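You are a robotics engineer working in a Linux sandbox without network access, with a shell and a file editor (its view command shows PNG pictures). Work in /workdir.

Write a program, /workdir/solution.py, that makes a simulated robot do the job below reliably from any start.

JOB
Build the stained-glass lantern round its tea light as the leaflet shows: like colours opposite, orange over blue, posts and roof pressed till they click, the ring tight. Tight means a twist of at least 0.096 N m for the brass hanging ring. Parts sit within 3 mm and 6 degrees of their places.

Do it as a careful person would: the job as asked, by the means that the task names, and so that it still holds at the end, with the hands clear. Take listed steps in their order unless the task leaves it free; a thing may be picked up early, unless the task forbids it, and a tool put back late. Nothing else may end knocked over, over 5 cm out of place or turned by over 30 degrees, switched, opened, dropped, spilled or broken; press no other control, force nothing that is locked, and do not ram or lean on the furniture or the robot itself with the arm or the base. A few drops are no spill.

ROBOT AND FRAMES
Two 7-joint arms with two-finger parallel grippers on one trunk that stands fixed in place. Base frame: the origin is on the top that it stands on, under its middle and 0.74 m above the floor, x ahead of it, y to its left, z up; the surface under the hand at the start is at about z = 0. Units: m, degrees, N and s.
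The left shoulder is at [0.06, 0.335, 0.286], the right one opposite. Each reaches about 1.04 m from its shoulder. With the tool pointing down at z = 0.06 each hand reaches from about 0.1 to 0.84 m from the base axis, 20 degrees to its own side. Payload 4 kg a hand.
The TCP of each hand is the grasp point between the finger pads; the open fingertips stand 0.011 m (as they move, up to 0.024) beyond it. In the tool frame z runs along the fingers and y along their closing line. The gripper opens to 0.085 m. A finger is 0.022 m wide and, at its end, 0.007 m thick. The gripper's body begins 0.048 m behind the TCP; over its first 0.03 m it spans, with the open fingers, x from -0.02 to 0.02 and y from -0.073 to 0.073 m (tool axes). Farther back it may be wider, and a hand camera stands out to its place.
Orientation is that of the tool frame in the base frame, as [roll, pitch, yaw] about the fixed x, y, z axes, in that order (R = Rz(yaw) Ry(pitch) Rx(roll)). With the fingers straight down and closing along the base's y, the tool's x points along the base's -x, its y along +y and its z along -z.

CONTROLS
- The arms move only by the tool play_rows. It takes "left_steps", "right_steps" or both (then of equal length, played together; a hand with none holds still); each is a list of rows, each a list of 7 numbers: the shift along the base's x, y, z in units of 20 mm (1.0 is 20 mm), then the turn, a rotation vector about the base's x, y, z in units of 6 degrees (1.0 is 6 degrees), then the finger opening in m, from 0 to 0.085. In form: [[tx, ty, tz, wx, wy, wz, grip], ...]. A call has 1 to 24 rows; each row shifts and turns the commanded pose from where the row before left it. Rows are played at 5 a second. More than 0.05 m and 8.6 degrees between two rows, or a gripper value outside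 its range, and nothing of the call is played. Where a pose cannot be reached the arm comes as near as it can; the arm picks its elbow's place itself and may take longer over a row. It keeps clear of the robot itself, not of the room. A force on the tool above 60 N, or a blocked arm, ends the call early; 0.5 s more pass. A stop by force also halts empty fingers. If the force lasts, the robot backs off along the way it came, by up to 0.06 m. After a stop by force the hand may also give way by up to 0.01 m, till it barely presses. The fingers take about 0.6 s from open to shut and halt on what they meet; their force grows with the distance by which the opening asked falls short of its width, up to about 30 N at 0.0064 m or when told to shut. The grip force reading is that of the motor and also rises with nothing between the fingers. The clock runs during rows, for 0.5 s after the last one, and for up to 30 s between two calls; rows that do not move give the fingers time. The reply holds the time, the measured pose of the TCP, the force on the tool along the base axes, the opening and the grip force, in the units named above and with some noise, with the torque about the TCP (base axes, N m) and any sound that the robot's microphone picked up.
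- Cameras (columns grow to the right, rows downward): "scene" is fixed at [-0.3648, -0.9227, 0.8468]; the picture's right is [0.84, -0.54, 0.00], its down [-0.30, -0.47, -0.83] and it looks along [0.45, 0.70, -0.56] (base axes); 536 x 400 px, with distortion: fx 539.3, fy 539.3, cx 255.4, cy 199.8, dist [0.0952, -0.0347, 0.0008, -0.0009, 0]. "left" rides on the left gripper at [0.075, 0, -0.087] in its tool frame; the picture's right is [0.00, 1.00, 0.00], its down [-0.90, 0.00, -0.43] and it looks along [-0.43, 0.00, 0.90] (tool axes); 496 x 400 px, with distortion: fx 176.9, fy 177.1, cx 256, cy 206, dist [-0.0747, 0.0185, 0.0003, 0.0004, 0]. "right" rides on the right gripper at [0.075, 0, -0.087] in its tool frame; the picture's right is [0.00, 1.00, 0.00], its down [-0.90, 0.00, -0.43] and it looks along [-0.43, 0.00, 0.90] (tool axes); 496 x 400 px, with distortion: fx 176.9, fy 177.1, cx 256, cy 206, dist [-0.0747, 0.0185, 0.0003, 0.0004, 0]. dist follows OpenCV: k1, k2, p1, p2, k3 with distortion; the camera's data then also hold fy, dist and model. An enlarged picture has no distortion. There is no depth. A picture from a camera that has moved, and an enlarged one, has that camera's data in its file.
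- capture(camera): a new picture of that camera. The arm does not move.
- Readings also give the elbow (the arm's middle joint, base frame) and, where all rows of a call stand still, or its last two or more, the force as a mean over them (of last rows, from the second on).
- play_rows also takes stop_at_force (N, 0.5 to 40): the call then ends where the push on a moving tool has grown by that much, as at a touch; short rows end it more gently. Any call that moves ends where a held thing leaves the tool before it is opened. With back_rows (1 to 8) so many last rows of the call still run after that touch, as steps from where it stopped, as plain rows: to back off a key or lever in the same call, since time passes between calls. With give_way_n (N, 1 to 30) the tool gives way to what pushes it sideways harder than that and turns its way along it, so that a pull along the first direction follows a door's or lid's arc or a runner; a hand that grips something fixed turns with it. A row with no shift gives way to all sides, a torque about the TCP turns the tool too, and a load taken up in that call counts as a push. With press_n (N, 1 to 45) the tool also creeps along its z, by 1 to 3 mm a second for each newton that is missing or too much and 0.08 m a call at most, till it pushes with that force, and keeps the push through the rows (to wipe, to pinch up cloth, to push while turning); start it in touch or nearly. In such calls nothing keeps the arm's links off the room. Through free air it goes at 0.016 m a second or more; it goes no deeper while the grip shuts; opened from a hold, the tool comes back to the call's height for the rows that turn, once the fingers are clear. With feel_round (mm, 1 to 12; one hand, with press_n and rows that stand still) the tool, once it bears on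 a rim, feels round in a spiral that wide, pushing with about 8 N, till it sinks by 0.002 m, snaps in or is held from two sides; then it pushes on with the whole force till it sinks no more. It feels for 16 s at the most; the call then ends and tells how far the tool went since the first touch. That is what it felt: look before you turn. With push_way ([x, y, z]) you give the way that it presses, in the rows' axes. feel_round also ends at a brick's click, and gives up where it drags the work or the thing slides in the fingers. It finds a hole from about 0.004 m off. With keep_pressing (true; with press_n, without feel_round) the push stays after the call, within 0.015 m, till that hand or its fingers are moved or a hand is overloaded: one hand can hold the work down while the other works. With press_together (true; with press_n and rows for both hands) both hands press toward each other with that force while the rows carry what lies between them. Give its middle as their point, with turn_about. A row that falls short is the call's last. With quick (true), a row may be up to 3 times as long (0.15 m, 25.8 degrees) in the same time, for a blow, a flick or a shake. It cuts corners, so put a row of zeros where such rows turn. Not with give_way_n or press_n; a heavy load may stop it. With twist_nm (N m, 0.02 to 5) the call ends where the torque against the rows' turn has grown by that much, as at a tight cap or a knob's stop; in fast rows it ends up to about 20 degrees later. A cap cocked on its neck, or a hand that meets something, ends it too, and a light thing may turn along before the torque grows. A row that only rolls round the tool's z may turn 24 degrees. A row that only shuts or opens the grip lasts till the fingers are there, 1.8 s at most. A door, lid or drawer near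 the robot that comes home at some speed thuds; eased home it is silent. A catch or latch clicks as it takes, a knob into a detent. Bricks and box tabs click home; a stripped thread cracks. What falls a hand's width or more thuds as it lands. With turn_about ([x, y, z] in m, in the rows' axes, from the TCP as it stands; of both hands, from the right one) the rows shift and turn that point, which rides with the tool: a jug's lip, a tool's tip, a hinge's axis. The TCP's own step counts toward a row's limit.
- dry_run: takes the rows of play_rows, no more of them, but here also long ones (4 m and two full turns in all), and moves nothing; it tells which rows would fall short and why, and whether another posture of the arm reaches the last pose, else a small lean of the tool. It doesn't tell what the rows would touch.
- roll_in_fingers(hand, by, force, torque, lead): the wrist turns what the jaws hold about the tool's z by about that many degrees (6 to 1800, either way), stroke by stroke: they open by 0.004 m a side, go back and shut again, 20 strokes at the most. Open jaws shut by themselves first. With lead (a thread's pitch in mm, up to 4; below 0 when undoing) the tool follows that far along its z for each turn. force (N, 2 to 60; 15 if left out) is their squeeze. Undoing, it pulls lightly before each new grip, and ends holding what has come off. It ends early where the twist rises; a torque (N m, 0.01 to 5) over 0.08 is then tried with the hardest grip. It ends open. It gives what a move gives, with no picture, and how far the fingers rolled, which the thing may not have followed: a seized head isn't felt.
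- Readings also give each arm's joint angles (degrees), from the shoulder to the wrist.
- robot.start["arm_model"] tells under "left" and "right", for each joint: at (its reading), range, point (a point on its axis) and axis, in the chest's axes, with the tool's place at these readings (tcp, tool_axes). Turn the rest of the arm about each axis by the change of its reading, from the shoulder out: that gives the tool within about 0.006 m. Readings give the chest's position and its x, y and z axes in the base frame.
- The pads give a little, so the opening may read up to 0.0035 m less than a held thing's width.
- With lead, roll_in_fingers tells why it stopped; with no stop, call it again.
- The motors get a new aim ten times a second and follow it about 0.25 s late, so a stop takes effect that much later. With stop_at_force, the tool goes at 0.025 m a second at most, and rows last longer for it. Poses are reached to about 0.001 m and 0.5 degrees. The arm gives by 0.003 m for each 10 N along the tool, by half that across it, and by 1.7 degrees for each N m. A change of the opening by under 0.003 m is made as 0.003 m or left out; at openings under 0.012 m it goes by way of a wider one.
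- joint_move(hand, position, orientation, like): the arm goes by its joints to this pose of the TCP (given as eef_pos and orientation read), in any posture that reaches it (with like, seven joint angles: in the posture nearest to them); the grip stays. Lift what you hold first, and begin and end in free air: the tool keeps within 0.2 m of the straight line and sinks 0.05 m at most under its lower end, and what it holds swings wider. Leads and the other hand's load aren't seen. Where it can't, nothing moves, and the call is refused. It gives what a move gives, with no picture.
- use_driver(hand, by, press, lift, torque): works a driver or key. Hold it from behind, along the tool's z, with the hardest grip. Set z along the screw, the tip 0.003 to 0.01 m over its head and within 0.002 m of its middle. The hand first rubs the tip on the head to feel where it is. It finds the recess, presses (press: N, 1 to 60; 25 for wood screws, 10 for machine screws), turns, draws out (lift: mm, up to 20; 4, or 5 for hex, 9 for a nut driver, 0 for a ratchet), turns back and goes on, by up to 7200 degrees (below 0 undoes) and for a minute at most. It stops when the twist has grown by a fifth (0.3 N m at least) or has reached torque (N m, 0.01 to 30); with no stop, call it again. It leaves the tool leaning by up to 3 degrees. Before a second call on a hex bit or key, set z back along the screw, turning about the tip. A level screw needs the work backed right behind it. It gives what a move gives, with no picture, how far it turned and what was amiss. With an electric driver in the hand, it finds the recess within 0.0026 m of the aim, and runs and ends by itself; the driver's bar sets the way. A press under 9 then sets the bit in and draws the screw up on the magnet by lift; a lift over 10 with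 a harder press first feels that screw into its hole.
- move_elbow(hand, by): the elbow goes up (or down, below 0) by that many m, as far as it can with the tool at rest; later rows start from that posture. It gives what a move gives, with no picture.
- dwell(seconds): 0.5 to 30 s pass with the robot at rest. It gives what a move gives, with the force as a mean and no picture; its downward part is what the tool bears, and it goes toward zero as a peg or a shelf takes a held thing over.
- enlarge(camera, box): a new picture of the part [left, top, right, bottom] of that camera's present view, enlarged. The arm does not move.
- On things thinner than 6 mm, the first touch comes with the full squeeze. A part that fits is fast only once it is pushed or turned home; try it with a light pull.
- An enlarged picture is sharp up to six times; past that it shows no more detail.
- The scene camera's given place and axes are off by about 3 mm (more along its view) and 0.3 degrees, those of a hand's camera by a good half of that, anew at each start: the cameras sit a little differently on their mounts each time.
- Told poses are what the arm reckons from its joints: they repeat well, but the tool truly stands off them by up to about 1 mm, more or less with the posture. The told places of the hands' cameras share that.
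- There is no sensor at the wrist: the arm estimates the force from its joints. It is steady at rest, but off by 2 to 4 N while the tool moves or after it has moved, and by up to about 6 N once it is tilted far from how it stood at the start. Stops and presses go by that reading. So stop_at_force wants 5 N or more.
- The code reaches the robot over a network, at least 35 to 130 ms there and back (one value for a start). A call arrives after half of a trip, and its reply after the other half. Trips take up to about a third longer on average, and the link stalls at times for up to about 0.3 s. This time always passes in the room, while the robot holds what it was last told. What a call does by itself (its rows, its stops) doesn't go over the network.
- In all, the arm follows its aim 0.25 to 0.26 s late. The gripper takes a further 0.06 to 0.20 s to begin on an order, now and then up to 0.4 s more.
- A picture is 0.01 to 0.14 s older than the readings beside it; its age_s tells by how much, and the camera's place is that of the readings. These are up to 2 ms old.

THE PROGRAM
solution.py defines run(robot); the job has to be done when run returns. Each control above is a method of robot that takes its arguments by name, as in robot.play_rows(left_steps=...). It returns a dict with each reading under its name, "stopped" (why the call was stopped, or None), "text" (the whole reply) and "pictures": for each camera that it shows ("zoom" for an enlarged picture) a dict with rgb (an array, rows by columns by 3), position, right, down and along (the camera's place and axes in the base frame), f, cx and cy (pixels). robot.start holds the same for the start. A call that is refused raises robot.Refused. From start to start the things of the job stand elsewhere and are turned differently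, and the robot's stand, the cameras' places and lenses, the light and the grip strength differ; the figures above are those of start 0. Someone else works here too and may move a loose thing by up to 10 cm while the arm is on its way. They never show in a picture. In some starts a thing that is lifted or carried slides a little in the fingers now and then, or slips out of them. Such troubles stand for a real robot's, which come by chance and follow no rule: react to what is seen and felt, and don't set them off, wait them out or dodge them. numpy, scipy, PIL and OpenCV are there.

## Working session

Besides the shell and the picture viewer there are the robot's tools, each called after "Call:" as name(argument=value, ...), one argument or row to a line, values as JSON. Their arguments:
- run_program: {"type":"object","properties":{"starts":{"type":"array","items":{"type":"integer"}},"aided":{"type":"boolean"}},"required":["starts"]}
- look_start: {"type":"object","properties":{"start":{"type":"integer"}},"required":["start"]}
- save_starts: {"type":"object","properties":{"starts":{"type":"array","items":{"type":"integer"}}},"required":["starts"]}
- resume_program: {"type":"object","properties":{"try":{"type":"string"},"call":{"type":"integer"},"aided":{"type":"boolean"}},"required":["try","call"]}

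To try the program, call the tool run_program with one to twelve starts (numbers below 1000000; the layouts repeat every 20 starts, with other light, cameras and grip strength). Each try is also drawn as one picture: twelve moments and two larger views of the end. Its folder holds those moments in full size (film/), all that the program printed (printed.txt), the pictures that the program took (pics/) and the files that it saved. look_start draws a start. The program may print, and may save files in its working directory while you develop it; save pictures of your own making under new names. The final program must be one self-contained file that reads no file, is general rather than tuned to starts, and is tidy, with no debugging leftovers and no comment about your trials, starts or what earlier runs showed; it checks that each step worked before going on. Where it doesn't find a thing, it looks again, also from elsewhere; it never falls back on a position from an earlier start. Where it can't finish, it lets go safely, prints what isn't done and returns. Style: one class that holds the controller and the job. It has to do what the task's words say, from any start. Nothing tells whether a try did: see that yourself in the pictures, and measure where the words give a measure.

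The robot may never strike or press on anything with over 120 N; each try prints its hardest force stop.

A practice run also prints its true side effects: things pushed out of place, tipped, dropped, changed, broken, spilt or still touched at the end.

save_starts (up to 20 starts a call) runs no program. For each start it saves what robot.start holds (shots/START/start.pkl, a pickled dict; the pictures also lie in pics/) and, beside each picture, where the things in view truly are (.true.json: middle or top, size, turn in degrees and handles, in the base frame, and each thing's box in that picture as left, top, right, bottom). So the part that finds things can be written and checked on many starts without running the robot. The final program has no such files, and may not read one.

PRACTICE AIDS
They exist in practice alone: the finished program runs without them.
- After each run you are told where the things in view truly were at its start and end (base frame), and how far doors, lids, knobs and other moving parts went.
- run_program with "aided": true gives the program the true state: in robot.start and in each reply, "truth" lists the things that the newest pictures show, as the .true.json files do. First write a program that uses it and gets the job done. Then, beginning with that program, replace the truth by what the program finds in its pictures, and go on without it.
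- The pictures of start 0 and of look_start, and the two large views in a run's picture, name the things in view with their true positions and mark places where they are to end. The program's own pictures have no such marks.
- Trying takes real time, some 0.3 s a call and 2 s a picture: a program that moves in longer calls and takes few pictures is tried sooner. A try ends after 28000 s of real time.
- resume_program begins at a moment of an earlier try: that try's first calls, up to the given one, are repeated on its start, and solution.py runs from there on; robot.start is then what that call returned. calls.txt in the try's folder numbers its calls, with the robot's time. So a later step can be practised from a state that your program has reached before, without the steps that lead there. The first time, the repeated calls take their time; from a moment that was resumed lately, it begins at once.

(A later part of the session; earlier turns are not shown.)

```bash
cd /workdir; wc -l src/main.py; sed -n 1,420p src/main.py
```

```text
1230 src/main.py
"""Builds the stained-glass lantern round its tea light.

Lengths are in mm and angles in degrees. A pose is (origin, axes). A part's origin is the middle
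of its foot, with x along the part and away from the hand's camera; the lantern's origin is the
middle of its base's top.
"""
from collections import namedtuple
from contextlib import suppress
from itertools import combinations, product

import cv2
import numpy as np
from scipy.optimize import differential_evolution
from scipy.spatial.transform import Rotation

UP = np.array([0.0, 0.0, 1.0])
ALONG, ACROSS, HEIGHT, ROLL, TILT, YAW = range(6)


# ---------------------------------------------------------------- geometry

def spin(axis, degrees):
    return Rotation.from_euler(axis, degrees, degrees=True).as_matrix()


def upright(x, y, z, yaw=0.0):
    return np.array([x, y, z], float), spin('z', yaw)


def pointing_down(yaw, pitch):
    return spin('z', yaw) @ np.diag([-1.0, 1.0, -1.0]) @ spin('y', pitch)


def compose(outer, inner):
    return outer[0] + outer[1] @ inner[0], outer[1] @ inner[1]


def inverse(pose):
    return -pose[0] @ pose[1], pose[1].T


def moved(pose, change):
    """The pose shifted and turned in its own frame."""
    return compose(pose, (change[:3], Rotation.from_rotvec(np.radians(change[3:])).as_matrix()))


def difference(start, end):
    """The shift and the rotation vector that lead from one pose to the other."""
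    return end[0] - start[0], np.degrees(Rotation.from_matrix(end[1] @ start[1].T).as_rotvec())


def raised(pose, by):
    return pose[0] + by * UP, pose[1]


def backed(tool, by):
    """The tool's pose drawn back along its fingers."""
    return tool[0] - by * tool[1][:, 2], tool[1]


def turned(pose, degrees):
    return pose[0], spin('z', degrees) @ pose[1]


def at_height(pose, z):
    return raised(pose, z - pose[0][2])


def distance(a, b):
    return np.linalg.norm(a[0][:2] - b[0][:2])


def heading(pose):
    return np.degrees(np.arctan2(pose[1][1, 0], pose[1][0, 0]))


def unit(vector):
    return vector / (np.linalg.norm(vector) + 1e-9)


def wrap(degrees, period):
    return (degrees + period / 2) % period - period / 2


# ---------------------------------------------------------------- outlines: arrays of short straight pieces

def lines(*ends):
    pieces = []
    for a, b in np.array(ends, float):
        count = int(np.clip(np.linalg.norm(b - a) / 2, 3, 10))
        stops = a + np.linspace(0.12, 0.88, count + 1)[:, None] * (b - a)
        pieces += zip(stops[:-1], stops[1:])
    return np.array(pieces)


def oblong(length, width, z):
    corners = [(i * length / 2, j * width / 2, z) for i, j in ((1, 1), (-1, 1), (-1, -1), (1, -1))]
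    return lines(*zip(corners, corners[1:] + corners[:1]))


def arc(radius, z, start=0, end=360, count=36):
    angles = np.radians(np.linspace(start, end, count + 1))
    stops = np.stack([radius * np.cos(angles), radius * np.sin(angles), np.full_like(angles, z)], 1)
    return np.stack([stops[:-1], stops[1:]], 1)


def joined(*outlines):
    return np.concatenate(outlines)


def mirrored(edges):
    return joined(edges, edges * [1, -1, 1])


def repeated(edges, times):
    return joined(*(edges @ spin('z', 360 * i / times).T for i in range(times)))


def pane_ends(height):
    return lines(*(((x, -1.55, height), (x, 1.55, height)) for x in (-38, 38)))


def pane_edges(height):
    """The top of a pane, with its short ends counted twice."""
    return joined(*2 * [pane_ends(height)], mirrored(lines(((-38, 1.55, height), (38, 1.55, height)))))


def boxes(*blocks):
    """The edges of blocks given as (half sizes, middle), and for each piece the way out of its block."""
    pieces, outward = [], []
    for half, middle in blocks:
        for a, b in combinations(np.array(list(product((-1, 1), repeat=3))), 2):
            if (a != b).sum() == 1:
                count = int(np.ceil(np.linalg.norm((a - b) * half) / 10))
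                stops = np.linspace(a, b, count + 1) * half + middle
                pieces += zip(stops[:-1], stops[1:])
                outward += [(a + b) / 2] * count
    return np.array(pieces), np.array(outward)


# ---------------------------------------------------------------- pictures

def develop(picture, camera):
    """A picture with its camera and the maps that the searches work on."""
    rgb = picture['rgb'].astype(np.float32)
    log = np.log(cv2.GaussianBlur(rgb, (0, 0), 0.8) + 8)
    grey = rgb.mean(2)
    planes = np.dstack([grey, rgb[..., 0] - rgb[..., 1], rgb[..., 2] - rgb[..., 1]])
    planes = cv2.GaussianBlur(planes, (0, 0), 0.8)
    level = cv2.GaussianBlur(grey, (0, 0), 5) + 15
    gu, gv = (cv2.Sobel(planes, cv2.CV_32F, *way) / (8 * level[..., None]) for way in ((1, 0), (0, 1)))
    return {'camera': camera, 'f': picture['f'], 'centre': np.array([picture['cx'], picture['cy']]),
            'tint': np.dstack([log[..., 0] - log[..., 1], log[..., 2] - log[..., 1], log.mean(2)]),
            'planes': planes, 'slopes': np.dstack([(gu * gu).sum(2), (gu * gv).sum(2), (gv * gv).sum(2)])}


def project(view, points):
    local = (points - view['camera'][0]) @ view['camera'][1]
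    return view['centre'] + view['f'] * local[..., :2] / local[..., 2:]


def on_level(view, pixels, z):
    eye, axes = view['camera']
    rays = (pixels - view['centre']) / view['f'] @ axes.T[:2] + axes.T[2]
    return eye + rays * (z - eye[2]) / rays[..., 2:]


def sample(image, pixels):
    """The image at the nearest pixels; zero outside it."""
    u, v = np.rint(pixels[..., 0]).astype(int), np.rint(pixels[..., 1]).astype(int)
    inside = (u >= 0) & (u < image.shape[1]) & (v >= 0) & (v < image.shape[0])
    return image[v * inside, u * inside] * inside[..., None]


def support(view, pixels, normals):
    """From -1 to 1: how clearly the picture has an edge at these pixels that faces these ways."""
    s = sample(view['slopes'], pixels)
    nu, nv = normals[..., 0], normals[..., 1]
    across = np.maximum(s[..., 0] * nu * nu + 2 * s[..., 1] * nu * nv + s[..., 2] * nv * nv, 0)
    a, b = np.sqrt(across), np.sqrt(np.maximum(s[..., 0] + s[..., 2] - across, 0))
    return (a - b) / (a + b + 0.03)


def drawn(view, edges, pose):
    """Middles, normals and halves of an outline's pieces in the picture."""
    ends = project(view, pose[0] + edges @ pose[1].T)
    halves = (ends[:, 1] - ends[:, 0]) / 2
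    normals = halves[:, ::-1] * [1, -1] / (np.linalg.norm(halves, axis=1, keepdims=True) + 1e-9)
    return ends.mean(1), normals, halves


def rates(view, edges, pose, ways):
    """How the pieces move in the picture with each way in which the pose may change."""
    here = drawn(view, edges, pose)[0]
    return np.stack([(drawn(view, edges, moved(pose, np.eye(6)[w] * 1e-3))[0] - here) / 1e-3 for w in ways], -1)


def search(view, edges, pose, spans):
    """The pose within the spans at which the picture best supports the outline."""
    speed = dict(zip(spans, np.linalg.norm(rates(view, edges, pose, spans), axis=1).max(0)))
    grids = {w: np.linspace(-span, span, 2 * int(np.ceil(span * speed[w] / 1.6)) + 1) for w, span in spans.items()}
    slides = [w for w in spans if w < ROLL]
    shifts = np.stack(np.meshgrid(*(grids[w] for w in slides)), -1).reshape(-1, len(slides))
    remoteness = ((shifts / [spans[w] for w in slides]) ** 2).sum(1)
    turning = max(ROLL, *spans)
    best = (-np.inf, pose)
    for angle in grids.get(turning, [0.0]):
        trial = moved(pose, np.eye(6)[turning] * angle)
        middles, normals, _ = drawn(view, edges, trial)
        pixels = middles + np.einsum('nkw,gw->gnk', rates(view, edges, trial, slides), shifts)
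        score = support(view, pixels, normals).mean(1) - 0.02 * (remoteness + (angle / spans.get(turning, 1)) ** 2)
        if score.max() > best[0]:
            best = (score.max(), moved(trial, shifts[score.argmax()] @ np.eye(6)[slides]))
    return best[1]


def settle(view, edges, pose, spans):
    """Draws the outline onto the picture's edges to a fraction of a pixel; gives the pose and its support."""
    steps = np.arange(-3.5, 3.6, 0.5)
    done = np.zeros(len(spans))
    stiffness = np.diag([(0.5 / span) ** 2 for span in spans.values()])
    for width in (2.0, 1.5, 1.2, 1.2):
        middles, normals, halves = drawn(view, edges, pose)
        grid = middles[:, None] + steps[:, None] * normals[:, None]
        profile = sum(cv2.remap(view['planes'], (grid + t * halves[:, None]).astype(np.float32), None,
                                cv2.INTER_LINEAR, borderMode=cv2.BORDER_REPLICATE) for t in (-0.7, 0, 0.7))
        slope = np.linalg.norm(profile[:, 2:] - profile[:, :-2], axis=2)
        peak = np.clip((slope * np.exp(-(steps[1:-1] / width) ** 2 / 4)).argmax(1), 1, slope.shape[1] - 2)
        a, b, c = (slope[np.arange(len(peak)), peak + i] for i in (-1, 0, 1))
        miss = steps[1:-1][peak] + 0.5 * np.clip((c - a) / np.maximum(2 * (2 * b - a - c), 1e-6), -2, 2)
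        trust = np.maximum(support(view, middles + miss[:, None] * normals, normals), 0) ** 2
        gain = np.einsum('nkw,nk->nw', rates(view, edges, pose, spans), normals)
        step = np.zeros(len(spans))
        for _ in range(4):
            weight = trust / (1 + ((miss - gain @ step) / (0.5 * width)) ** 2)
            step = np.linalg.solve(gain.T @ (gain * weight[:, None]) + stiffness,
                                   gain.T @ (weight * miss) - stiffness @ done)
        done += step
        pose = moved(pose, step @ np.eye(6)[list(spans)])
    return pose, support(view, *drawn(view, edges, pose)[:2]).mean()


def fit(view, edges, pose, spans):
    return settle(view, edges, search(view, edges, pose, spans), spans)


def coloured(view, colour):
    """Where the picture has this colour; its tints count from that of the wood."""
    red, blue, light = np.moveaxis(view['tint'], 2, 0)
    return {'wood': (abs(red - 0.04) < 0.14) & (abs(blue) < 0.13),
            'copper': (red > 0.17) & (blue < -0.03) & (blue > -1.3 * red),
            'yellow': (blue < -0.25) & (blue < -1.2 * red) & (red > -0.05),
            'red': (red > 0.05) & (red + 0.7 * np.maximum(blue, 0) > 0.42) & (blue > -0.3 * red),
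            'green': (red < -0.35) & (blue < 0.1),
            'blue': (blue > 0.45) & (blue - red > 0.8),
            'white': (light > 0.15) & (blue - red > 0.15),
            'grey': (light < -0.35) & (blue > 0.05) & (0.15 < blue - red) & (blue - red < 0.8)}[colour]


def masked(view, colour, hidden):
    """One where the picture has this colour, but not over the hull of the hidden points."""
    mask = coloured(view, colour).astype(np.uint8)
    if hidden is not None:
        cv2.fillConvexPoly(mask, cv2.convexHull(project(view, hidden).astype(np.int32)), 0)
    return cv2.morphologyEx(mask, cv2.MORPH_CLOSE, np.ones((3, 3)))


def patches(view, mask):
    """The rims of those patches of the mask that lie on wood."""
    wood = coloured(view, 'wood')
    for rim in cv2.findContours(mask, cv2.RETR_EXTERNAL, cv2.CHAIN_APPROX_NONE)[0]:
        if len(rim) > 25:
            around = cv2.drawContours(np.zeros_like(mask), [rim], 0, 1, 16) > mask
            if wood[around].mean() > 0.3:
                yield rim[:, 0]


def likeness(views, body, places, axes, gap):
    """For many poses of a body: how far its silhouettes have edges, with its colour inside them and not outside."""
    pieces, outward = body
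    points = joined(pieces[:, 0], pieces[:, 1], pieces.mean(1) - gap * outward, pieces.mean(1) + gap * outward)
    points = places[:, None] + points @ axes.transpose(0, 2, 1)
    total = 0
    for view in views:
        a, b, inner, outer = np.split(project(view, points), 4, 1)
        length = np.linalg.norm(b - a, axis=2) + 1e-9
        on_silhouette = np.sign(np.einsum('ni,nij->nj', view['camera'][0] - places, axes)) @ outward.T == 0
        score = (support(view, (a + b) / 2, (b - a)[..., ::-1] * [1, -1] / length[..., None])
                 + (sample(view['mask'], inner) - 0.6 * sample(view['mask'], outer))[..., 0])
        total = total + np.average(score, 1, length * on_silhouette + 1e-9)
    return total / len(views)


def blurred(view, by):
    """The view with its edges and its mask spread out by about so many mm."""
    sigma = by * view['f'] / view['camera'][0][2]
    return {**view, 'slopes': cv2.GaussianBlur(view['slopes'], (0, 0), sigma),
            'mask': cv2.GaussianBlur(view['mask'].astype(np.float32), (0, 0), sigma)[..., None]}


def match(views, body, seeds, chance):
    """The pose of a body's middle that suits the masked views best, however it lies, and its likeness.

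    Random poses at the seeds climb by ever smaller steps while the worst of them drop out."""
    half = np.abs(body[0]).max((0, 1))
    reach = np.sqrt(half @ half - half ** 2)

    def varied(places, axes, changes):
        return places + changes[:, :3] * [1, 1, 2], axes @ Rotation.from_rotvec(changes[:, 3:] / reach).as_matrix()

    places, axes = seeds, Rotation.from_quat(chance.normal(size=(len(seeds), 4))).as_matrix()
    for count, step in ((300, 2.5), (120, 1.8), (40, 1.2), (15, 0.7)):
        soft = [blurred(view, step) for view in views]
        scores = likeness(soft, body, places, axes, 1 + step)
        best = np.argsort(-scores)[:count]
        places, axes, scores = places[best], axes[best], scores[best]
        for _ in range(50):
            new_places, new_axes = varied(places, axes, chance.normal(0, step, (len(places), 6)))
            new_scores = likeness(soft, body, new_places, new_axes, 1 + step)
            won = new_scores > scores
            places[won], axes[won], scores[won] = new_places[won], new_axes[won], new_scores[won]
    place, axes = places[scores.argmax()], axes[scores.argmax()]
    soft = [blurred(view, 0.4) for view in views]
    polish = differential_evolution(lambda changes: -likeness(soft, body, *varied(place, axes, changes.T), 1.2),
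                                    [(-4, 4)] * 6, x0=np.zeros(6), maxiter=60, tol=0, seed=0, polish=False,
                                    updating='deferred', vectorized=True)
    place, axes = varied(place, axes, polish.x[None])
    return (place[0], axes[0]), -polish.fun


# ---------------------------------------------------------------- the kit

PITCH = 42
BASE_HEIGHT = 14
POST_TOP = 104
ROOF_SEAT = 98.4
CORNERS = [(PITCH, PITCH), (PITCH, -PITCH), (-PITCH, PITCH), (-PITCH, -PITCH)]

SOCKET = oblong(8.9, 8.9, 0)
CROSS = repeated(mirrored(lines(((7.9, 2.17, 0), (7.9, 7.9, 0)), ((7.9, 2.17, 0), (3.3, 2.17, 0)),
                                ((3.3, 0, 0), (3.3, 2.17, 0)))), 4)
BASE_EDGES = joined(oblong(106, 106, 0), *(SOCKET + (x, y, 0) for x, y in CORNERS))
POST_TOPS = joined(*(CROSS + (x, y, POST_TOP) for x, y in CORNERS))
NEAR_POST_TOPS = POST_TOPS[POST_TOPS[:, 0, 0] < 0]
POST_EDGES = joined(CROSS + (0, 0, 112), mirrored(lines(
    ((-7.9, 7.9, 8), (-7.9, 7.9, 112)), ((-7.9, 2.17, 8), (-7.9, 2.17, 112)), ((-7.9, 2.17, 8), (-7.9, 7.9, 8)))))
BAR_EDGES = repeated(mirrored(lines(((0, 3.52, 10), (32, 3.52, 10)), ((32.9, 1.47, 6), (38.3, 1.47, 6)),
                                    *2 * [((38.3, 0, 6), (38.3, 1.47, 6)), ((32.9, 2.1, 10), (32.9, 3.4, 10))])), 2)
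ROOF_EDGES = joined(oblong(112, 112, 7.7), arc(12.9, 53.7, count=30), arc(3.2, 62, count=12))
LOOP_EDGES = mirrored(arc(12.5, 2.05, 10, 190, 14) @ spin('x', 90).T + (0, 0, 26.5))
RING_EDGES = joined(LOOP_EDGES, mirrored(joined(arc(10.4, 12, 25, 160, 10), arc(10.4, 0, 115, 160, 4))))
PAD_OPENING = 30
PAD_EDGES = mirrored(lines(((-6, 14.9, 23.6), (7, 14.9, 23.6)), ((11, 21.6, 21), (11, 21.6, -11)),
                           ((10.2, 15.4, 22.1), (10.2, 21.3, 22.1)), ((11, 16.6, 19), (11, 16.6, -12)),
                           ((11, 16.4, -13.15), (11, 21.4, -13.15))))

POST_BODY = boxes(((7.9, 7.9, 52), (0, 0, 4)), ((4, 4, 4), (0, 0, -52)))
BAR_BODY = boxes(((32.9, 3.6, 5), 0), *(((2.6, 1.5, 1), (x, 0, 0)) for x in (-35.5, 35.5)))

# colour, length, width, level: its patch seen from above, and how high over its foot that lies;
# period: the turn after which it looks the same; rest: its foot above the board; top: its height;
# tips: where the fingertips take it (along, up); pitch: the hand's lean; opening, held: the gap before and on it;
# entry, seat: its foot above the base as it enters its place and as it comes to rest there;
# body: its shape round its middle, for parts that don't stay upright when they fall.
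Part = namedtuple('Part', 'name colour length width level period rest top edges tips pitch opening held '
                          'entry seat body', defaults=[None])
BASE = Part('base', 'copper', (95, 130), (95, 125), 0, 90, BASE_HEIGHT, 0, BASE_EDGES, (45, 0), 18, 30, 0, 0, 0)
TEA_LIGHT = Part('tea light', 'white', (28, 44), (28, 44), 15, 0, 0, 16, arc(17.35, 15), (0, 7), 0, 55, 38, 5, 0)
POST = Part('post', 'copper', (12, 170), (12, 50), 112, 90, 2, 112, POST_EDGES, (-5, 70), 18, 32, 16,
            0, -7, POST_BODY)
BLUE = Part('blue pane', 'blue', (65, 100), (2, 42), 38, 180, 0, 60, pane_edges(60), (-5, 30), 10.5, 16, 3,
            104, 0, boxes(((38, 1.5, 30), 0)))
GREEN = BLUE._replace(name='green pane', colour='green')
BAR = Part('glazing bar', 'grey', (55, 88), (3, 18), 6, 180, 8, 10, BAR_EDGES, (-4, -1.5), 20.5, 18, 7.3,
           100, 56, BAR_BODY)
RED = Part('red pane', 'red', (62, 100), (2, 30), 26, 180, 0, 40, pane_edges(40), (-5.5, 15), 20, 16, 3,
           104, 62, boxes(((38, 1.5, 20), 0)))
ORANGE = RED._replace(name='orange pane', colour='yellow')
PANES = BLUE, GREEN, RED, ORANGE
RACKED = *PANES, BAR
ROOF = Part('roof', 'copper', (100, 140), (95, 130), 8, 90, 0, 62, ROOF_EDGES, (0, 38), 0, 45, 26, 104, 99.5)
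RING = Part('ring', 'yellow', (20, 45), (16, 32), 14, 180, 0, 41, RING_EDGES, (0, 5), 0, 45, 21, 160.3, 158.7)

# The leaflet's steps: each part with its place on the base and whether it lies across the base's x.
FAR_AND_NEAR = [(PITCH, 0, True), (-PITCH, 0, True)]
LEFT_AND_RIGHT = [(0, -PITCH, False), (0, PITCH, False)]
STEPS = [(part, *place) for part, places in (
    (TEA_LIGHT, [(0, 0, False)]), (POST, [(x, y, False) for x, y in CORNERS]),
    (BLUE, FAR_AND_NEAR), (GREEN, LEFT_AND_RIGHT), (BAR, FAR_AND_NEAR + LEFT_AND_RIGHT),
    (ORANGE, FAR_AND_NEAR), (RED, LEFT_AND_RIGHT), (ROOF, [(0, 0, False)]), (RING, [(0, 0, True)])) for place in places]

HOVER = 22
NUDGES = [(0, 0), (0.7, 0), (-0.7, 0), (0, 0.7), (0, -0.7)]
CLEAR = 0.3
END_SPANS = {ALONG: 4, HEIGHT: 8}
THREAD_PITCH = 1.0
RING_STEP = 45
RING_LEAD = 25


def screwed(pose, degrees):
    """The pose turned clockwise and lowered as the ring's thread would lower it."""
    return raised(turned(pose, -degrees), -THREAD_PITCH * degrees / 360)


# ---------------------------------------------------------------- the hands

SIDES = {'left': 1, 'right': -1}
FINGERTIPS = 24
WRIST = 310
SHOULDER = np.array([60, 335, 286])
HAND_HULL = boxes(((20, 73, 15), (0, 0, -63)), ((40, 40, 70), (0, 0, -150)), ((20, 25, 15), (75, 0, -90)))[0][:, 0]
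VIEWPOINTS = [(330, 220, 400), (270, 150, 420), (300, 330, 420), (350, 110, 440)]
HANDOVER = np.array([330.0, 0, 220])

# middle: the point between the pads; proper: whether the other hand can then take the part as from its rack.
Grasp = namedtuple('Grasp', 'cost hand middle axes width proper')


def within_reach(pose):
```

```bash
cd /workdir; sed -n 420,830p src/main.py
```

```text
def within_reach(pose):
    return 110 < pose[0][0] < 450 and abs(pose[0][1]) < 530


def distinct(spots, apart):
    """Of spots given as (cost, pose): the poses within reach, the cheapest first, none of them twice."""
    poses = [pose for _, pose in sorted(spots, key=lambda spot: spot[0]) if within_reach(pose)]
    return [pose for i, pose in enumerate(poses) if all(distance(pose, other) > apart for other in poses[:i])]


def finger_reach(opening):
    """How far the fingertips stand beyond the TCP."""
    return FINGERTIPS - 56.9 + np.sqrt(57.2 ** 2 - (opening / 2 - 5.8) ** 2)


def wrist_turn(hand, axes):
    """How far a hand with these axes is turned anticlockwise from the middle of its wrist's range."""
    return wrap(heading((0, axes)) + 180 - 100 * SIDES[hand], 360)


def grip_on(part, rise=0):
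    """The tool's pose in the frame of a part that it holds as planned, or so far over that."""
    axes = pointing_down(0, part.pitch)
    return np.array([part.tips[0], 0, part.tips[1] + rise]) - FINGERTIPS * axes[:, 2], axes


def wrong_glass(view, part, pose):
    """Whether the pane with this pose is of another colour than the one wanted."""
    pixels = drawn(view, part.edges * [0.9, 0, 1], pose)[0]
    shares = {pane.colour: sample(coloured(view, pane.colour)[..., None], pixels).mean() for pane in PANES}
    return part in PANES and shares[part.colour] < max(shares.values())


def headroom(part):
    """How far over its grip the hand stands while it has a close look at a part."""
    return 70 if part is BASE else part.top - part.tips[1] + 15


def side_height(part):
    """How high over its foot a part is taken from the side."""
    return 25 if part is POST else part.top / 2


def grasps(part, pose):
    """Ways to take a fallen part, whose middle has this pose, between the jaws."""
    middle, frame = pose
    half = np.abs(part.body[0]).max((0, 1))
    if np.median(half) < 10:
        length = frame[:, half.argmax()]
        up = unit(UP - length[2] * length)
        frame = np.array([np.cross(up, length), up, length] if part is POST else [length, up, np.cross(length, up)]).T
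    for axis, flip in product(np.flatnonzero((half < 40) & (abs(frame[2]) < 0.72)), (1, -1)):
        closing = flip * frame[:, axis]
        down = unit(closing[2] * closing - UP)
        plumb = np.array([np.cross(closing, down), closing, down]).T
        square = np.degrees(np.arctan(frame[:, 1] @ plumb[:, 0] / (frame[:, 1] @ down))) if axis != 1 else 0
        offsets = [np.zeros(3)] + [side * 0.55 * half[i] * np.eye(3)[i]
                                   for i in range(3) if i != axis and half[i] > 15 for side in (1, -1)]
        rolls = (0, -15, 15) if half[axis] < 10 else (0,)
        for offset, lean, roll in product(offsets, (square, *range(-45, 46, 15)), rolls):
            axes = plumb @ spin('y', lean) @ spin('x', roll)
            inward = frame.T @ axes[:, 2]
            if axes[2, 2] > -0.68 or abs(inward) @ half + inward @ offset > 50:
                continue
            proper = (axis == 0 and lean == square and not roll and axes[:, 0] @ frame[:, 2] * (part is POST) >= 0
                      and abs(offset[2] + part.top / 2 - side_height(part)) < 2)
            cost = (np.degrees(np.arccos(-axes[2, 2])) / 30 + abs(closing[2]) * 3 + abs(lean - square) / 40
                    + abs(roll) / 15 + np.linalg.norm(offset) / 40 - (frame @ offset)[2] / 12 - 1.5 * proper)
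            place = middle + frame @ offset
            for hand, side in SIDES.items():
                stretch = np.linalg.norm(place - (WRIST + 12) * axes[:, 2] - SHOULDER * [1, side, 1])
                turn = abs(wrist_turn(hand, axes))
                if 262 < stretch < 680 and turn < 145:
                    yield Grasp(cost + max(stretch - 520, 0) / 100 + turn / 400, hand, place, axes,
                                2 * half[axis], proper)


def alike(grasp, other):
    """Whether two grasps put the fingers in nearly the same places."""
    return (np.linalg.norm(grasp.middle - other.middle) < 8
            and abs(np.diag(grasp.axes.T @ other.axes)).sum() > 2.8)


class LanternBuilder:
    def __init__(self, robot):
        self.robot = robot
        self.reading = robot.start
        self.aim = {hand: self.tool(hand) for hand in SIDES}
        self.grip = {hand: PAD_OPENING for hand in SIDES}
        self.lens = {hand: robot.start['pictures'][hand] for hand in SIDES}
        self.mount = {}
        for hand, lens in self.lens.items():
            camera = 1000 * np.array(lens['position']), np.array([lens[k] for k in ('right', 'down', 'along')]).T
            self.mount[hand] = compose(inverse(self.tool(hand)), camera)
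        self.hand = None
        self.part = self.hold = self.clarity = self.ends = None
        self.lantern = None
        self.board = 15.0
        self.ceiling = POST_TOP + 55.0
        self.surveys, self.spots, self.wood = [], {}, {}
        self.chance = np.random.default_rng(0)
        self.clicks = self.catches = 0
        self.done = 0

    # ------------------------------------------------------------ readings and moves

    def call(self, control, **arguments):
        """Calls a control, keeps its readings and counts the catches that snap in or pop out."""
        reply = getattr(self.robot, control)(**arguments)
        heard = str(reply.get('heard'))
        self.clicks += heard.count('snap') - heard.count('pop')
        self.reading = {**self.reading, **reply}
        return reply

    def tool(self, hand=None):
        hand = hand or self.hand
        return 1000 * np.array(self.reading[hand + '_eef_pos']), spin('xyz', self.reading[hand + '_orientation'])

    def load(self):
        """Where the held part is."""
        return compose(self.tool(), inverse(self.hold))

    def gap(self):
        return 1000 * self.reading[self.hand + '_opening']

    def holding(self):
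        return self.grip[self.hand] == 0 and self.gap() > 1.5

    def lost(self):
        """Whether the part that should be in the hand is not."""
        return bool(self.part) and abs(self.gap() - self.part.held) > 2.0

    def rows_to(self, goal, step, turn):
        shift, twist = difference(self.aim[self.hand], goal)
        count = int(max(1, np.ceil(np.linalg.norm(shift) / step), np.ceil(np.linalg.norm(twist) / turn)))
        self.aim[self.hand] = goal
        return [[*map(float, shift / count / 20), *map(float, twist / count / 6), self.grip[self.hand] / 1000]] * count

    def move(self, *goals, step=40.0, turn=8.0, trim=0.6, **options):
        """Takes the tool through the poses; False if it was stopped. It stays put once it has lost its part.

        The share `trim` of what it then misses is made up in the next move: for free air only."""
        if self.lost():
            return False
        way = unit(goals[-1][0] - self.aim[self.hand][0])
        rows = [row for goal in goals for row in self.rows_to(goal, step, turn)]
        for first in range(0, len(rows), 24):
            if self.call('play_rows', **{self.hand + '_steps': rows[first:first + 24]}, **options)['stopped']:
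                on_the_way = goals[-1][0] + (self.tool()[0] - goals[-1][0]) @ way * way, goals[-1][1]
                self.aim[self.hand] = on_the_way if 'stop_at_force' in options else self.tool()
                return False
        shift, twist = difference(goals[-1], self.tool())
        if trim and np.linalg.norm(shift) > 3:
            trim = 1.0
        self.aim[self.hand] = (goals[-1][0] + trim * shift,
                               Rotation.from_rotvec(np.radians(trim * twist)).as_matrix() @ goals[-1][1])
        return True

    def set_grip(self, opening):
        self.grip[self.hand] = opening
        self.move(self.aim[self.hand], trim=0)

    def fly(self, goal):
        """Goes up, across above the kit and down again; False if it didn't get there."""
        start = self.aim[self.hand]
        level = max(goal[0][2], self.ceiling + (self.hold[0][2] if self.part else FINGERTIPS))
        turn = wrist_turn(self.hand, goal[1]) - wrist_turn(self.hand, start[1])
        way = [at_height(start, level)] * 2 * int(start[0][2] < level - 10)
        way += [turned(at_height(start, level), turn / 2)] * int(abs(turn) > 150) + [at_height(goal, level)] * 2
        way = way * int(distance(start, goal) > 15) + [goal] * 2
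        return self.move(*way) and np.linalg.norm(self.tool()[0] - goal[0]) < 10

    def wound_up(self):
        """Whether the upper arm has tipped over backwards, a posture that soon runs into the joints' ends."""
        return self.reading[self.hand + '_joint angles'][1] < 0

    def park(self):
        """Takes the hand aside, and there brings a wound-up arm back to its first posture."""
        hand = self.hand
        aside = np.array([360.0, 320 * SIDES[hand], 310]), pointing_down(0, 0)
        if (not self.fly(aside) or self.wound_up()) and not self.lost():
            with suppress(self.robot.Refused):
                self.call('joint_move', hand=hand, position=(aside[0] / 1000).tolist(),
                          orientation=Rotation.from_matrix(aside[1]).as_euler('xyz', degrees=True).tolist(),
                          like=self.robot.start[hand + '_joint angles'])
                self.aim[hand] = self.tool()

    def travel(self, goal):
        """Flies to the goal, by way of the parking place if the arm's posture is a poor one."""
        if self.fly(goal) and (self.holding() or not self.wound_up()):
            return
        self.park()
        if not self.fly(goal) and not self.lost():
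            raise RuntimeError(f'the {self.hand} hand was held up on its way')

    def use(self, hand):
        """Makes this the working hand, with the other one out of its way."""
        if self.hand not in (hand, None):
            self.park()
        self.hand = hand

    def press(self, limit):
        """Pushes straight down, harder and harder, till a catch is heard or the limit is reached, and eases off."""
        clicks = self.clicks
        for _ in range(14):
            self.move(raised(self.aim[self.hand], -1.3), trim=0)
            if self.clicks != clicks or self.reading[self.hand + '_wrist_force'][2] > limit:
                break
        self.ease_off()

    def ease_off(self):
        self.move(at_height(self.aim[self.hand], self.tool()[0][2]), trim=0)

    def prod(self, spot, limit):
        """Presses on a spot with the shut fingertips; gives the height at which they came to rest."""
        self.grip[self.hand] = 0
        touch = spot[0] + FINGERTIPS * UP, pointing_down(heading(spot), 0)
        self.travel(raised(touch, 8))
        self.move(raised(touch, -3), step=2, trim=0, stop_at_force=8)
        self.press(limit)
        height = self.aim[self.hand][0][2] - FINGERTIPS
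        self.move(raised(touch, 10), trim=0)
        return height

    # ------------------------------------------------------------ seeing

    def picture(self, box):
        """An enlarged picture. A hand's first one is of the whole bench, so its middling tint is the wood's."""
        picture = self.call('enlarge', camera=self.hand, box=[int(edge) for edge in box])['pictures']['zoom']
        view = develop(picture, compose(self.tool(), self.mount[self.hand]))
        if self.hand not in self.wood:
            self.wood[self.hand] = np.median(view['tint'][:len(view['tint']) * 2 // 3], (0, 1))
        return {**view, 'tint': view['tint'] - self.wood[self.hand]}

    def close_up(self, edges, pose, slack):
        """A picture of where an outline should be, with some room round it."""
        lens = self.lens[self.hand]
        size = np.array(lens['rgb'].shape[1::-1])
        whole = {'camera': compose(self.tool(), self.mount[self.hand]), 'f': lens['f'],
                 'centre': np.array([lens['cx'], lens['cy']])}
        pixels = joined(*(drawn(whole, edges + (i * slack, i * slack, 0), pose)[0] for i in (-1, 1)))
        low, high = np.clip([pixels.min(0), pixels.max(0)], 0, size)
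        half = (size - 1) / 2 * np.clip(((high - low) / size).max(), 1 / 6, 1)
        middle = np.clip((low + high) / 2, half, size - 1 - half)
        return self.picture([*(middle - half), *(middle + half)])

    def measure(self, edges, pose, spans):
        """Takes a close picture of where an outline should be and fits it; None if it isn't there."""
        found, clarity = fit(self.close_up(edges, pose, spans[ACROSS] + 6), edges, pose, spans)
        return found if clarity > CLEAR else None

    def camera_at(self, place, axes):
        return place - axes @ self.mount[self.hand][0], axes

    def shift_camera(self, by):
        self.mount[self.hand] = self.mount[self.hand][0] + by, self.mount[self.hand][1]

    def calibrate(self):
        """Corrects the camera's place on its mount by where it sees the finger pads."""
        for _ in range(3):
            seen = self.measure(PAD_EDGES, self.tool(), {ALONG: 4, ACROSS: 4, HEIGHT: 6})
            if seen:
                self.shift_camera(-compose(inverse(self.tool()), seen)[0])
                return
            self.travel(raised(self.aim[self.hand], 30))
        raise RuntimeError(f'the {self.hand} camera does not show the fingers')

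    def feel_base(self, guess):
        """Measures the base and touches it; the height felt settles how far the camera is from the pads."""
        base = self.inspect(BASE, guess)
        if not base:
            raise RuntimeError(f'the {self.hand} camera does not show the base')
        to_pads = PAD_EDGES.mean((0, 1)) - self.mount[self.hand][0]
        way = self.tool()[1] @ to_pads
        share = (self.prod(compose(base, upright(38, 0, 0)), 8) - base[0][2]) / way[2]
        self.shift_camera(share * to_pads)
        return base[0] + share * way, base[1]

    def both_hands(self):
        """Makes each hand the working one in turn."""
        for hand in sorted(SIDES, key=lambda name: name != self.hand):
            self.use(hand)
            yield hand

    def survey(self, x, y, z):
        """Each hand takes a picture of its half of the bench."""
        first = not self.surveys
        self.surveys = []
        self.spots = {part.name: self.spots[part.name] for part in RACKED if part.name in self.spots}
        for hand in self.both_hands():
            self.grip[hand] = PAD_OPENING
            self.travel(self.camera_at(np.array([x, y * SIDES[hand], z], float), pointing_down(0, 25)))
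            lens = self.lens[hand]
            self.surveys.append(self.picture(np.tile([lens['cx'], lens['cy']], 2)
                                             + lens['f'] * np.array([-0.85, -0.82, 0.85, 0.54])))
            if first:
                self.calibrate()

    def lantern_hull(self):
        if not self.lantern:
            return None
        top = POST_TOP + 5 if self.catches else 0
        box = [(1.4 * x, 1.4 * y, z) for x, y in CORNERS for z in (-BASE_HEIGHT, top)]
        return self.lantern[0] + box @ self.lantern[1].T

    def blobs(self, part, z):
        """The rims, laid on this level, of the survey's patches in the part's colour, each with its view."""
        for view in self.surveys:
            for rim in patches(view, masked(view, part.colour, self.lantern_hull())):
                yield view, on_level(view, rim, z)[:, :2].astype(np.float32)

    def likely_spots(self, part):
        """Rough poses of what looks like this part in the survey, the least slanted sights first."""
        foot = self.board + part.rest
        spots = []
        for view, rim in self.blobs(part, foot + part.level):
            middle, sides, angle = cv2.minAreaRect(rim)
            if not (part.length[0] < max(sides) < part.length[1] and part.width[0] < min(sides) < part.width[1]):
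                continue
            poses = [upright(*middle, foot, angle + 90 * (sides[1] > sides[0]))]
            if part is POST:
                poses = [upright(*point, foot, heading(self.lantern)) for point in rim[::12]]
            if part.colour == 'copper':
                fits = [fit(view, part.edges, pose, {ALONG: 9, ACROSS: 9}) for pose in poses]
                poses = [pose for pose, clarity in fits if clarity > CLEAR]
            spots += [(distance(pose, view['camera']), pose) for pose in poses]
        return distinct(spots, 25)

    def inspect(self, part, pose):
        """Brings the hand down over a part in two stages and measures it at each; None if it isn't there."""
        self.grip[self.hand] = part.opening
        easy = 20 * SIDES[self.hand]
        slim = np.abs(part.edges[..., :2]).max() < 15
        for slack, turn in ((12, part.period / 2 if slim else 6), (4, 8 if slim else 2)):
            yaw = easy + wrap(heading(pose) - easy, part.period) if part.period else 0
            pose = compose(pose, upright(0, 0, 0, yaw - heading(pose)))
            low = compose(pose, grip_on(part, headroom(part)))
            if slack > 4:
                self.travel(compose(pose, grip_on(part, max(self.ceiling - pose[0][2] - part.tips[1],
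                                                            headroom(part) + 10))))
            elif not self.move(low, low, step=5, stop_at_force=12):
                return None
            spans = {ALONG: slack, ACROSS: slack, HEIGHT: slack / 2 * (part is BASE), YAW: turn * bool(part.period)}
            view = self.close_up(part.edges, pose, slack + 6)
            pose, clarity = fit(view, part.edges, pose, {way: span for way, span in spans.items() if span})
            if clarity < CLEAR or wrong_glass(view, part, pose):
                return None
        return pose

    def use_nearer(self, pose):
        self.use('left' if pose[0][1] > (self.lantern[0][1] if self.lantern else 0) else 'right')

    def find(self, part):
        """Leaves a hand just over such a part and gives its pose; None if the survey shows none that stands."""
        if part.name not in self.spots:
            self.spots[part.name] = self.likely_spots(part)
        while self.spots[part.name]:
            spot = self.spots[part.name].pop(0)
            self.use_nearer(spot)
            pose = self.inspect(part, spot)
            if pose:
                return pose
        return None

    def find_fallen(self, part):
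        """The pose of the middle of such a part, however it lies, from three close views; None if there is none."""
        level = self.board + 15
        face = 4 * np.sort(np.abs(part.body[0]).max((0, 1)))[1:].prod()
        spots = [(abs(np.log(cv2.contourArea(rim) / face + 1e-3)), upright(*cv2.minAreaRect(rim)[0], level))
                 for _, rim in self.blobs(part, level)]
        for spot in distinct([spot for spot in spots if spot[0] < 2.4], 50)[:3]:
            self.use_nearer(spot)
            self.grip[self.hand] = 85
            views, seeds = [], []
            for offset in ((10, 75), (70, 0), (10, -75)):
                place = np.minimum(spot[0] + (*offset, 250), (340, np.inf, np.inf))
                self.travel(self.camera_at(place, pointing_down(0, 10)))
                view = self.close_up(oblong(170, 200, 0), spot, 0)
                views.append({**view, 'mask': masked(view, part.colour, self.lantern_hull())})
                pixels = np.argwhere(views[-1]['mask'])[:, ::-1]
                pixels = pixels[np.linalg.norm(on_level(view, pixels, level) - spot[0], axis=1) < 75]
                if len(pixels):
                    heights = self.chance.uniform(self.board - 15, self.board + 55, (5000, 1))
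                    seeds.append(on_level(view, self.chance.choice(pixels, 5000), heights))
            if seeds:
                pose, score = match(views, part.body, joined(*seeds), self.chance)
                if score > (1.25 if part is POST else 0.9):
                    return pose
        return None

    def clear_spot(self):
        """The plainest stretch of wood in the survey that is handy for both arms and apart from the lantern."""
        places = np.array([(x, y, self.board) for x in range(290, 351, 6) for y in range(-220, 221, 10)])
        places = places[np.linalg.norm(places - self.lantern[0], axis=1) > 175]
        disc = joined(*(arc(radius, 0)[:, 0] for radius in range(8, 57, 4)))
        plain = [coloured(view, 'wood') & (view['slopes'][..., ::2].sum(2) < 0.025 ** 2) for view in self.surveys]
        shares = [sample(mask[..., None], project(view, places[:, None] + disc)).mean((1, 2))
                  for view, mask in zip(self.surveys, plain)]
        return places[(np.max(shares, 0) - abs(places[:, 1]) / 1e4).argmax()]

    def check_hold(self):
        """Measures where the part sits between the fingers, at the height that it is thought to have."""
        part, load = self.part, self.load()
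        view = self.close_up(part.edges, load, 9)
        seen, self.clarity = fit(view, part.edges, load, {ALONG: 4, ACROSS: 1.5})
        if self.clarity > CLEAR:
            self.hold = compose(inverse(seen), self.tool())
        if part in PANES:
            self.ends = compose(inverse(self.tool()), settle(view, pane_ends(part.top), self.load(), END_SPANS)[0])

    def pane_unmoved(self):
```

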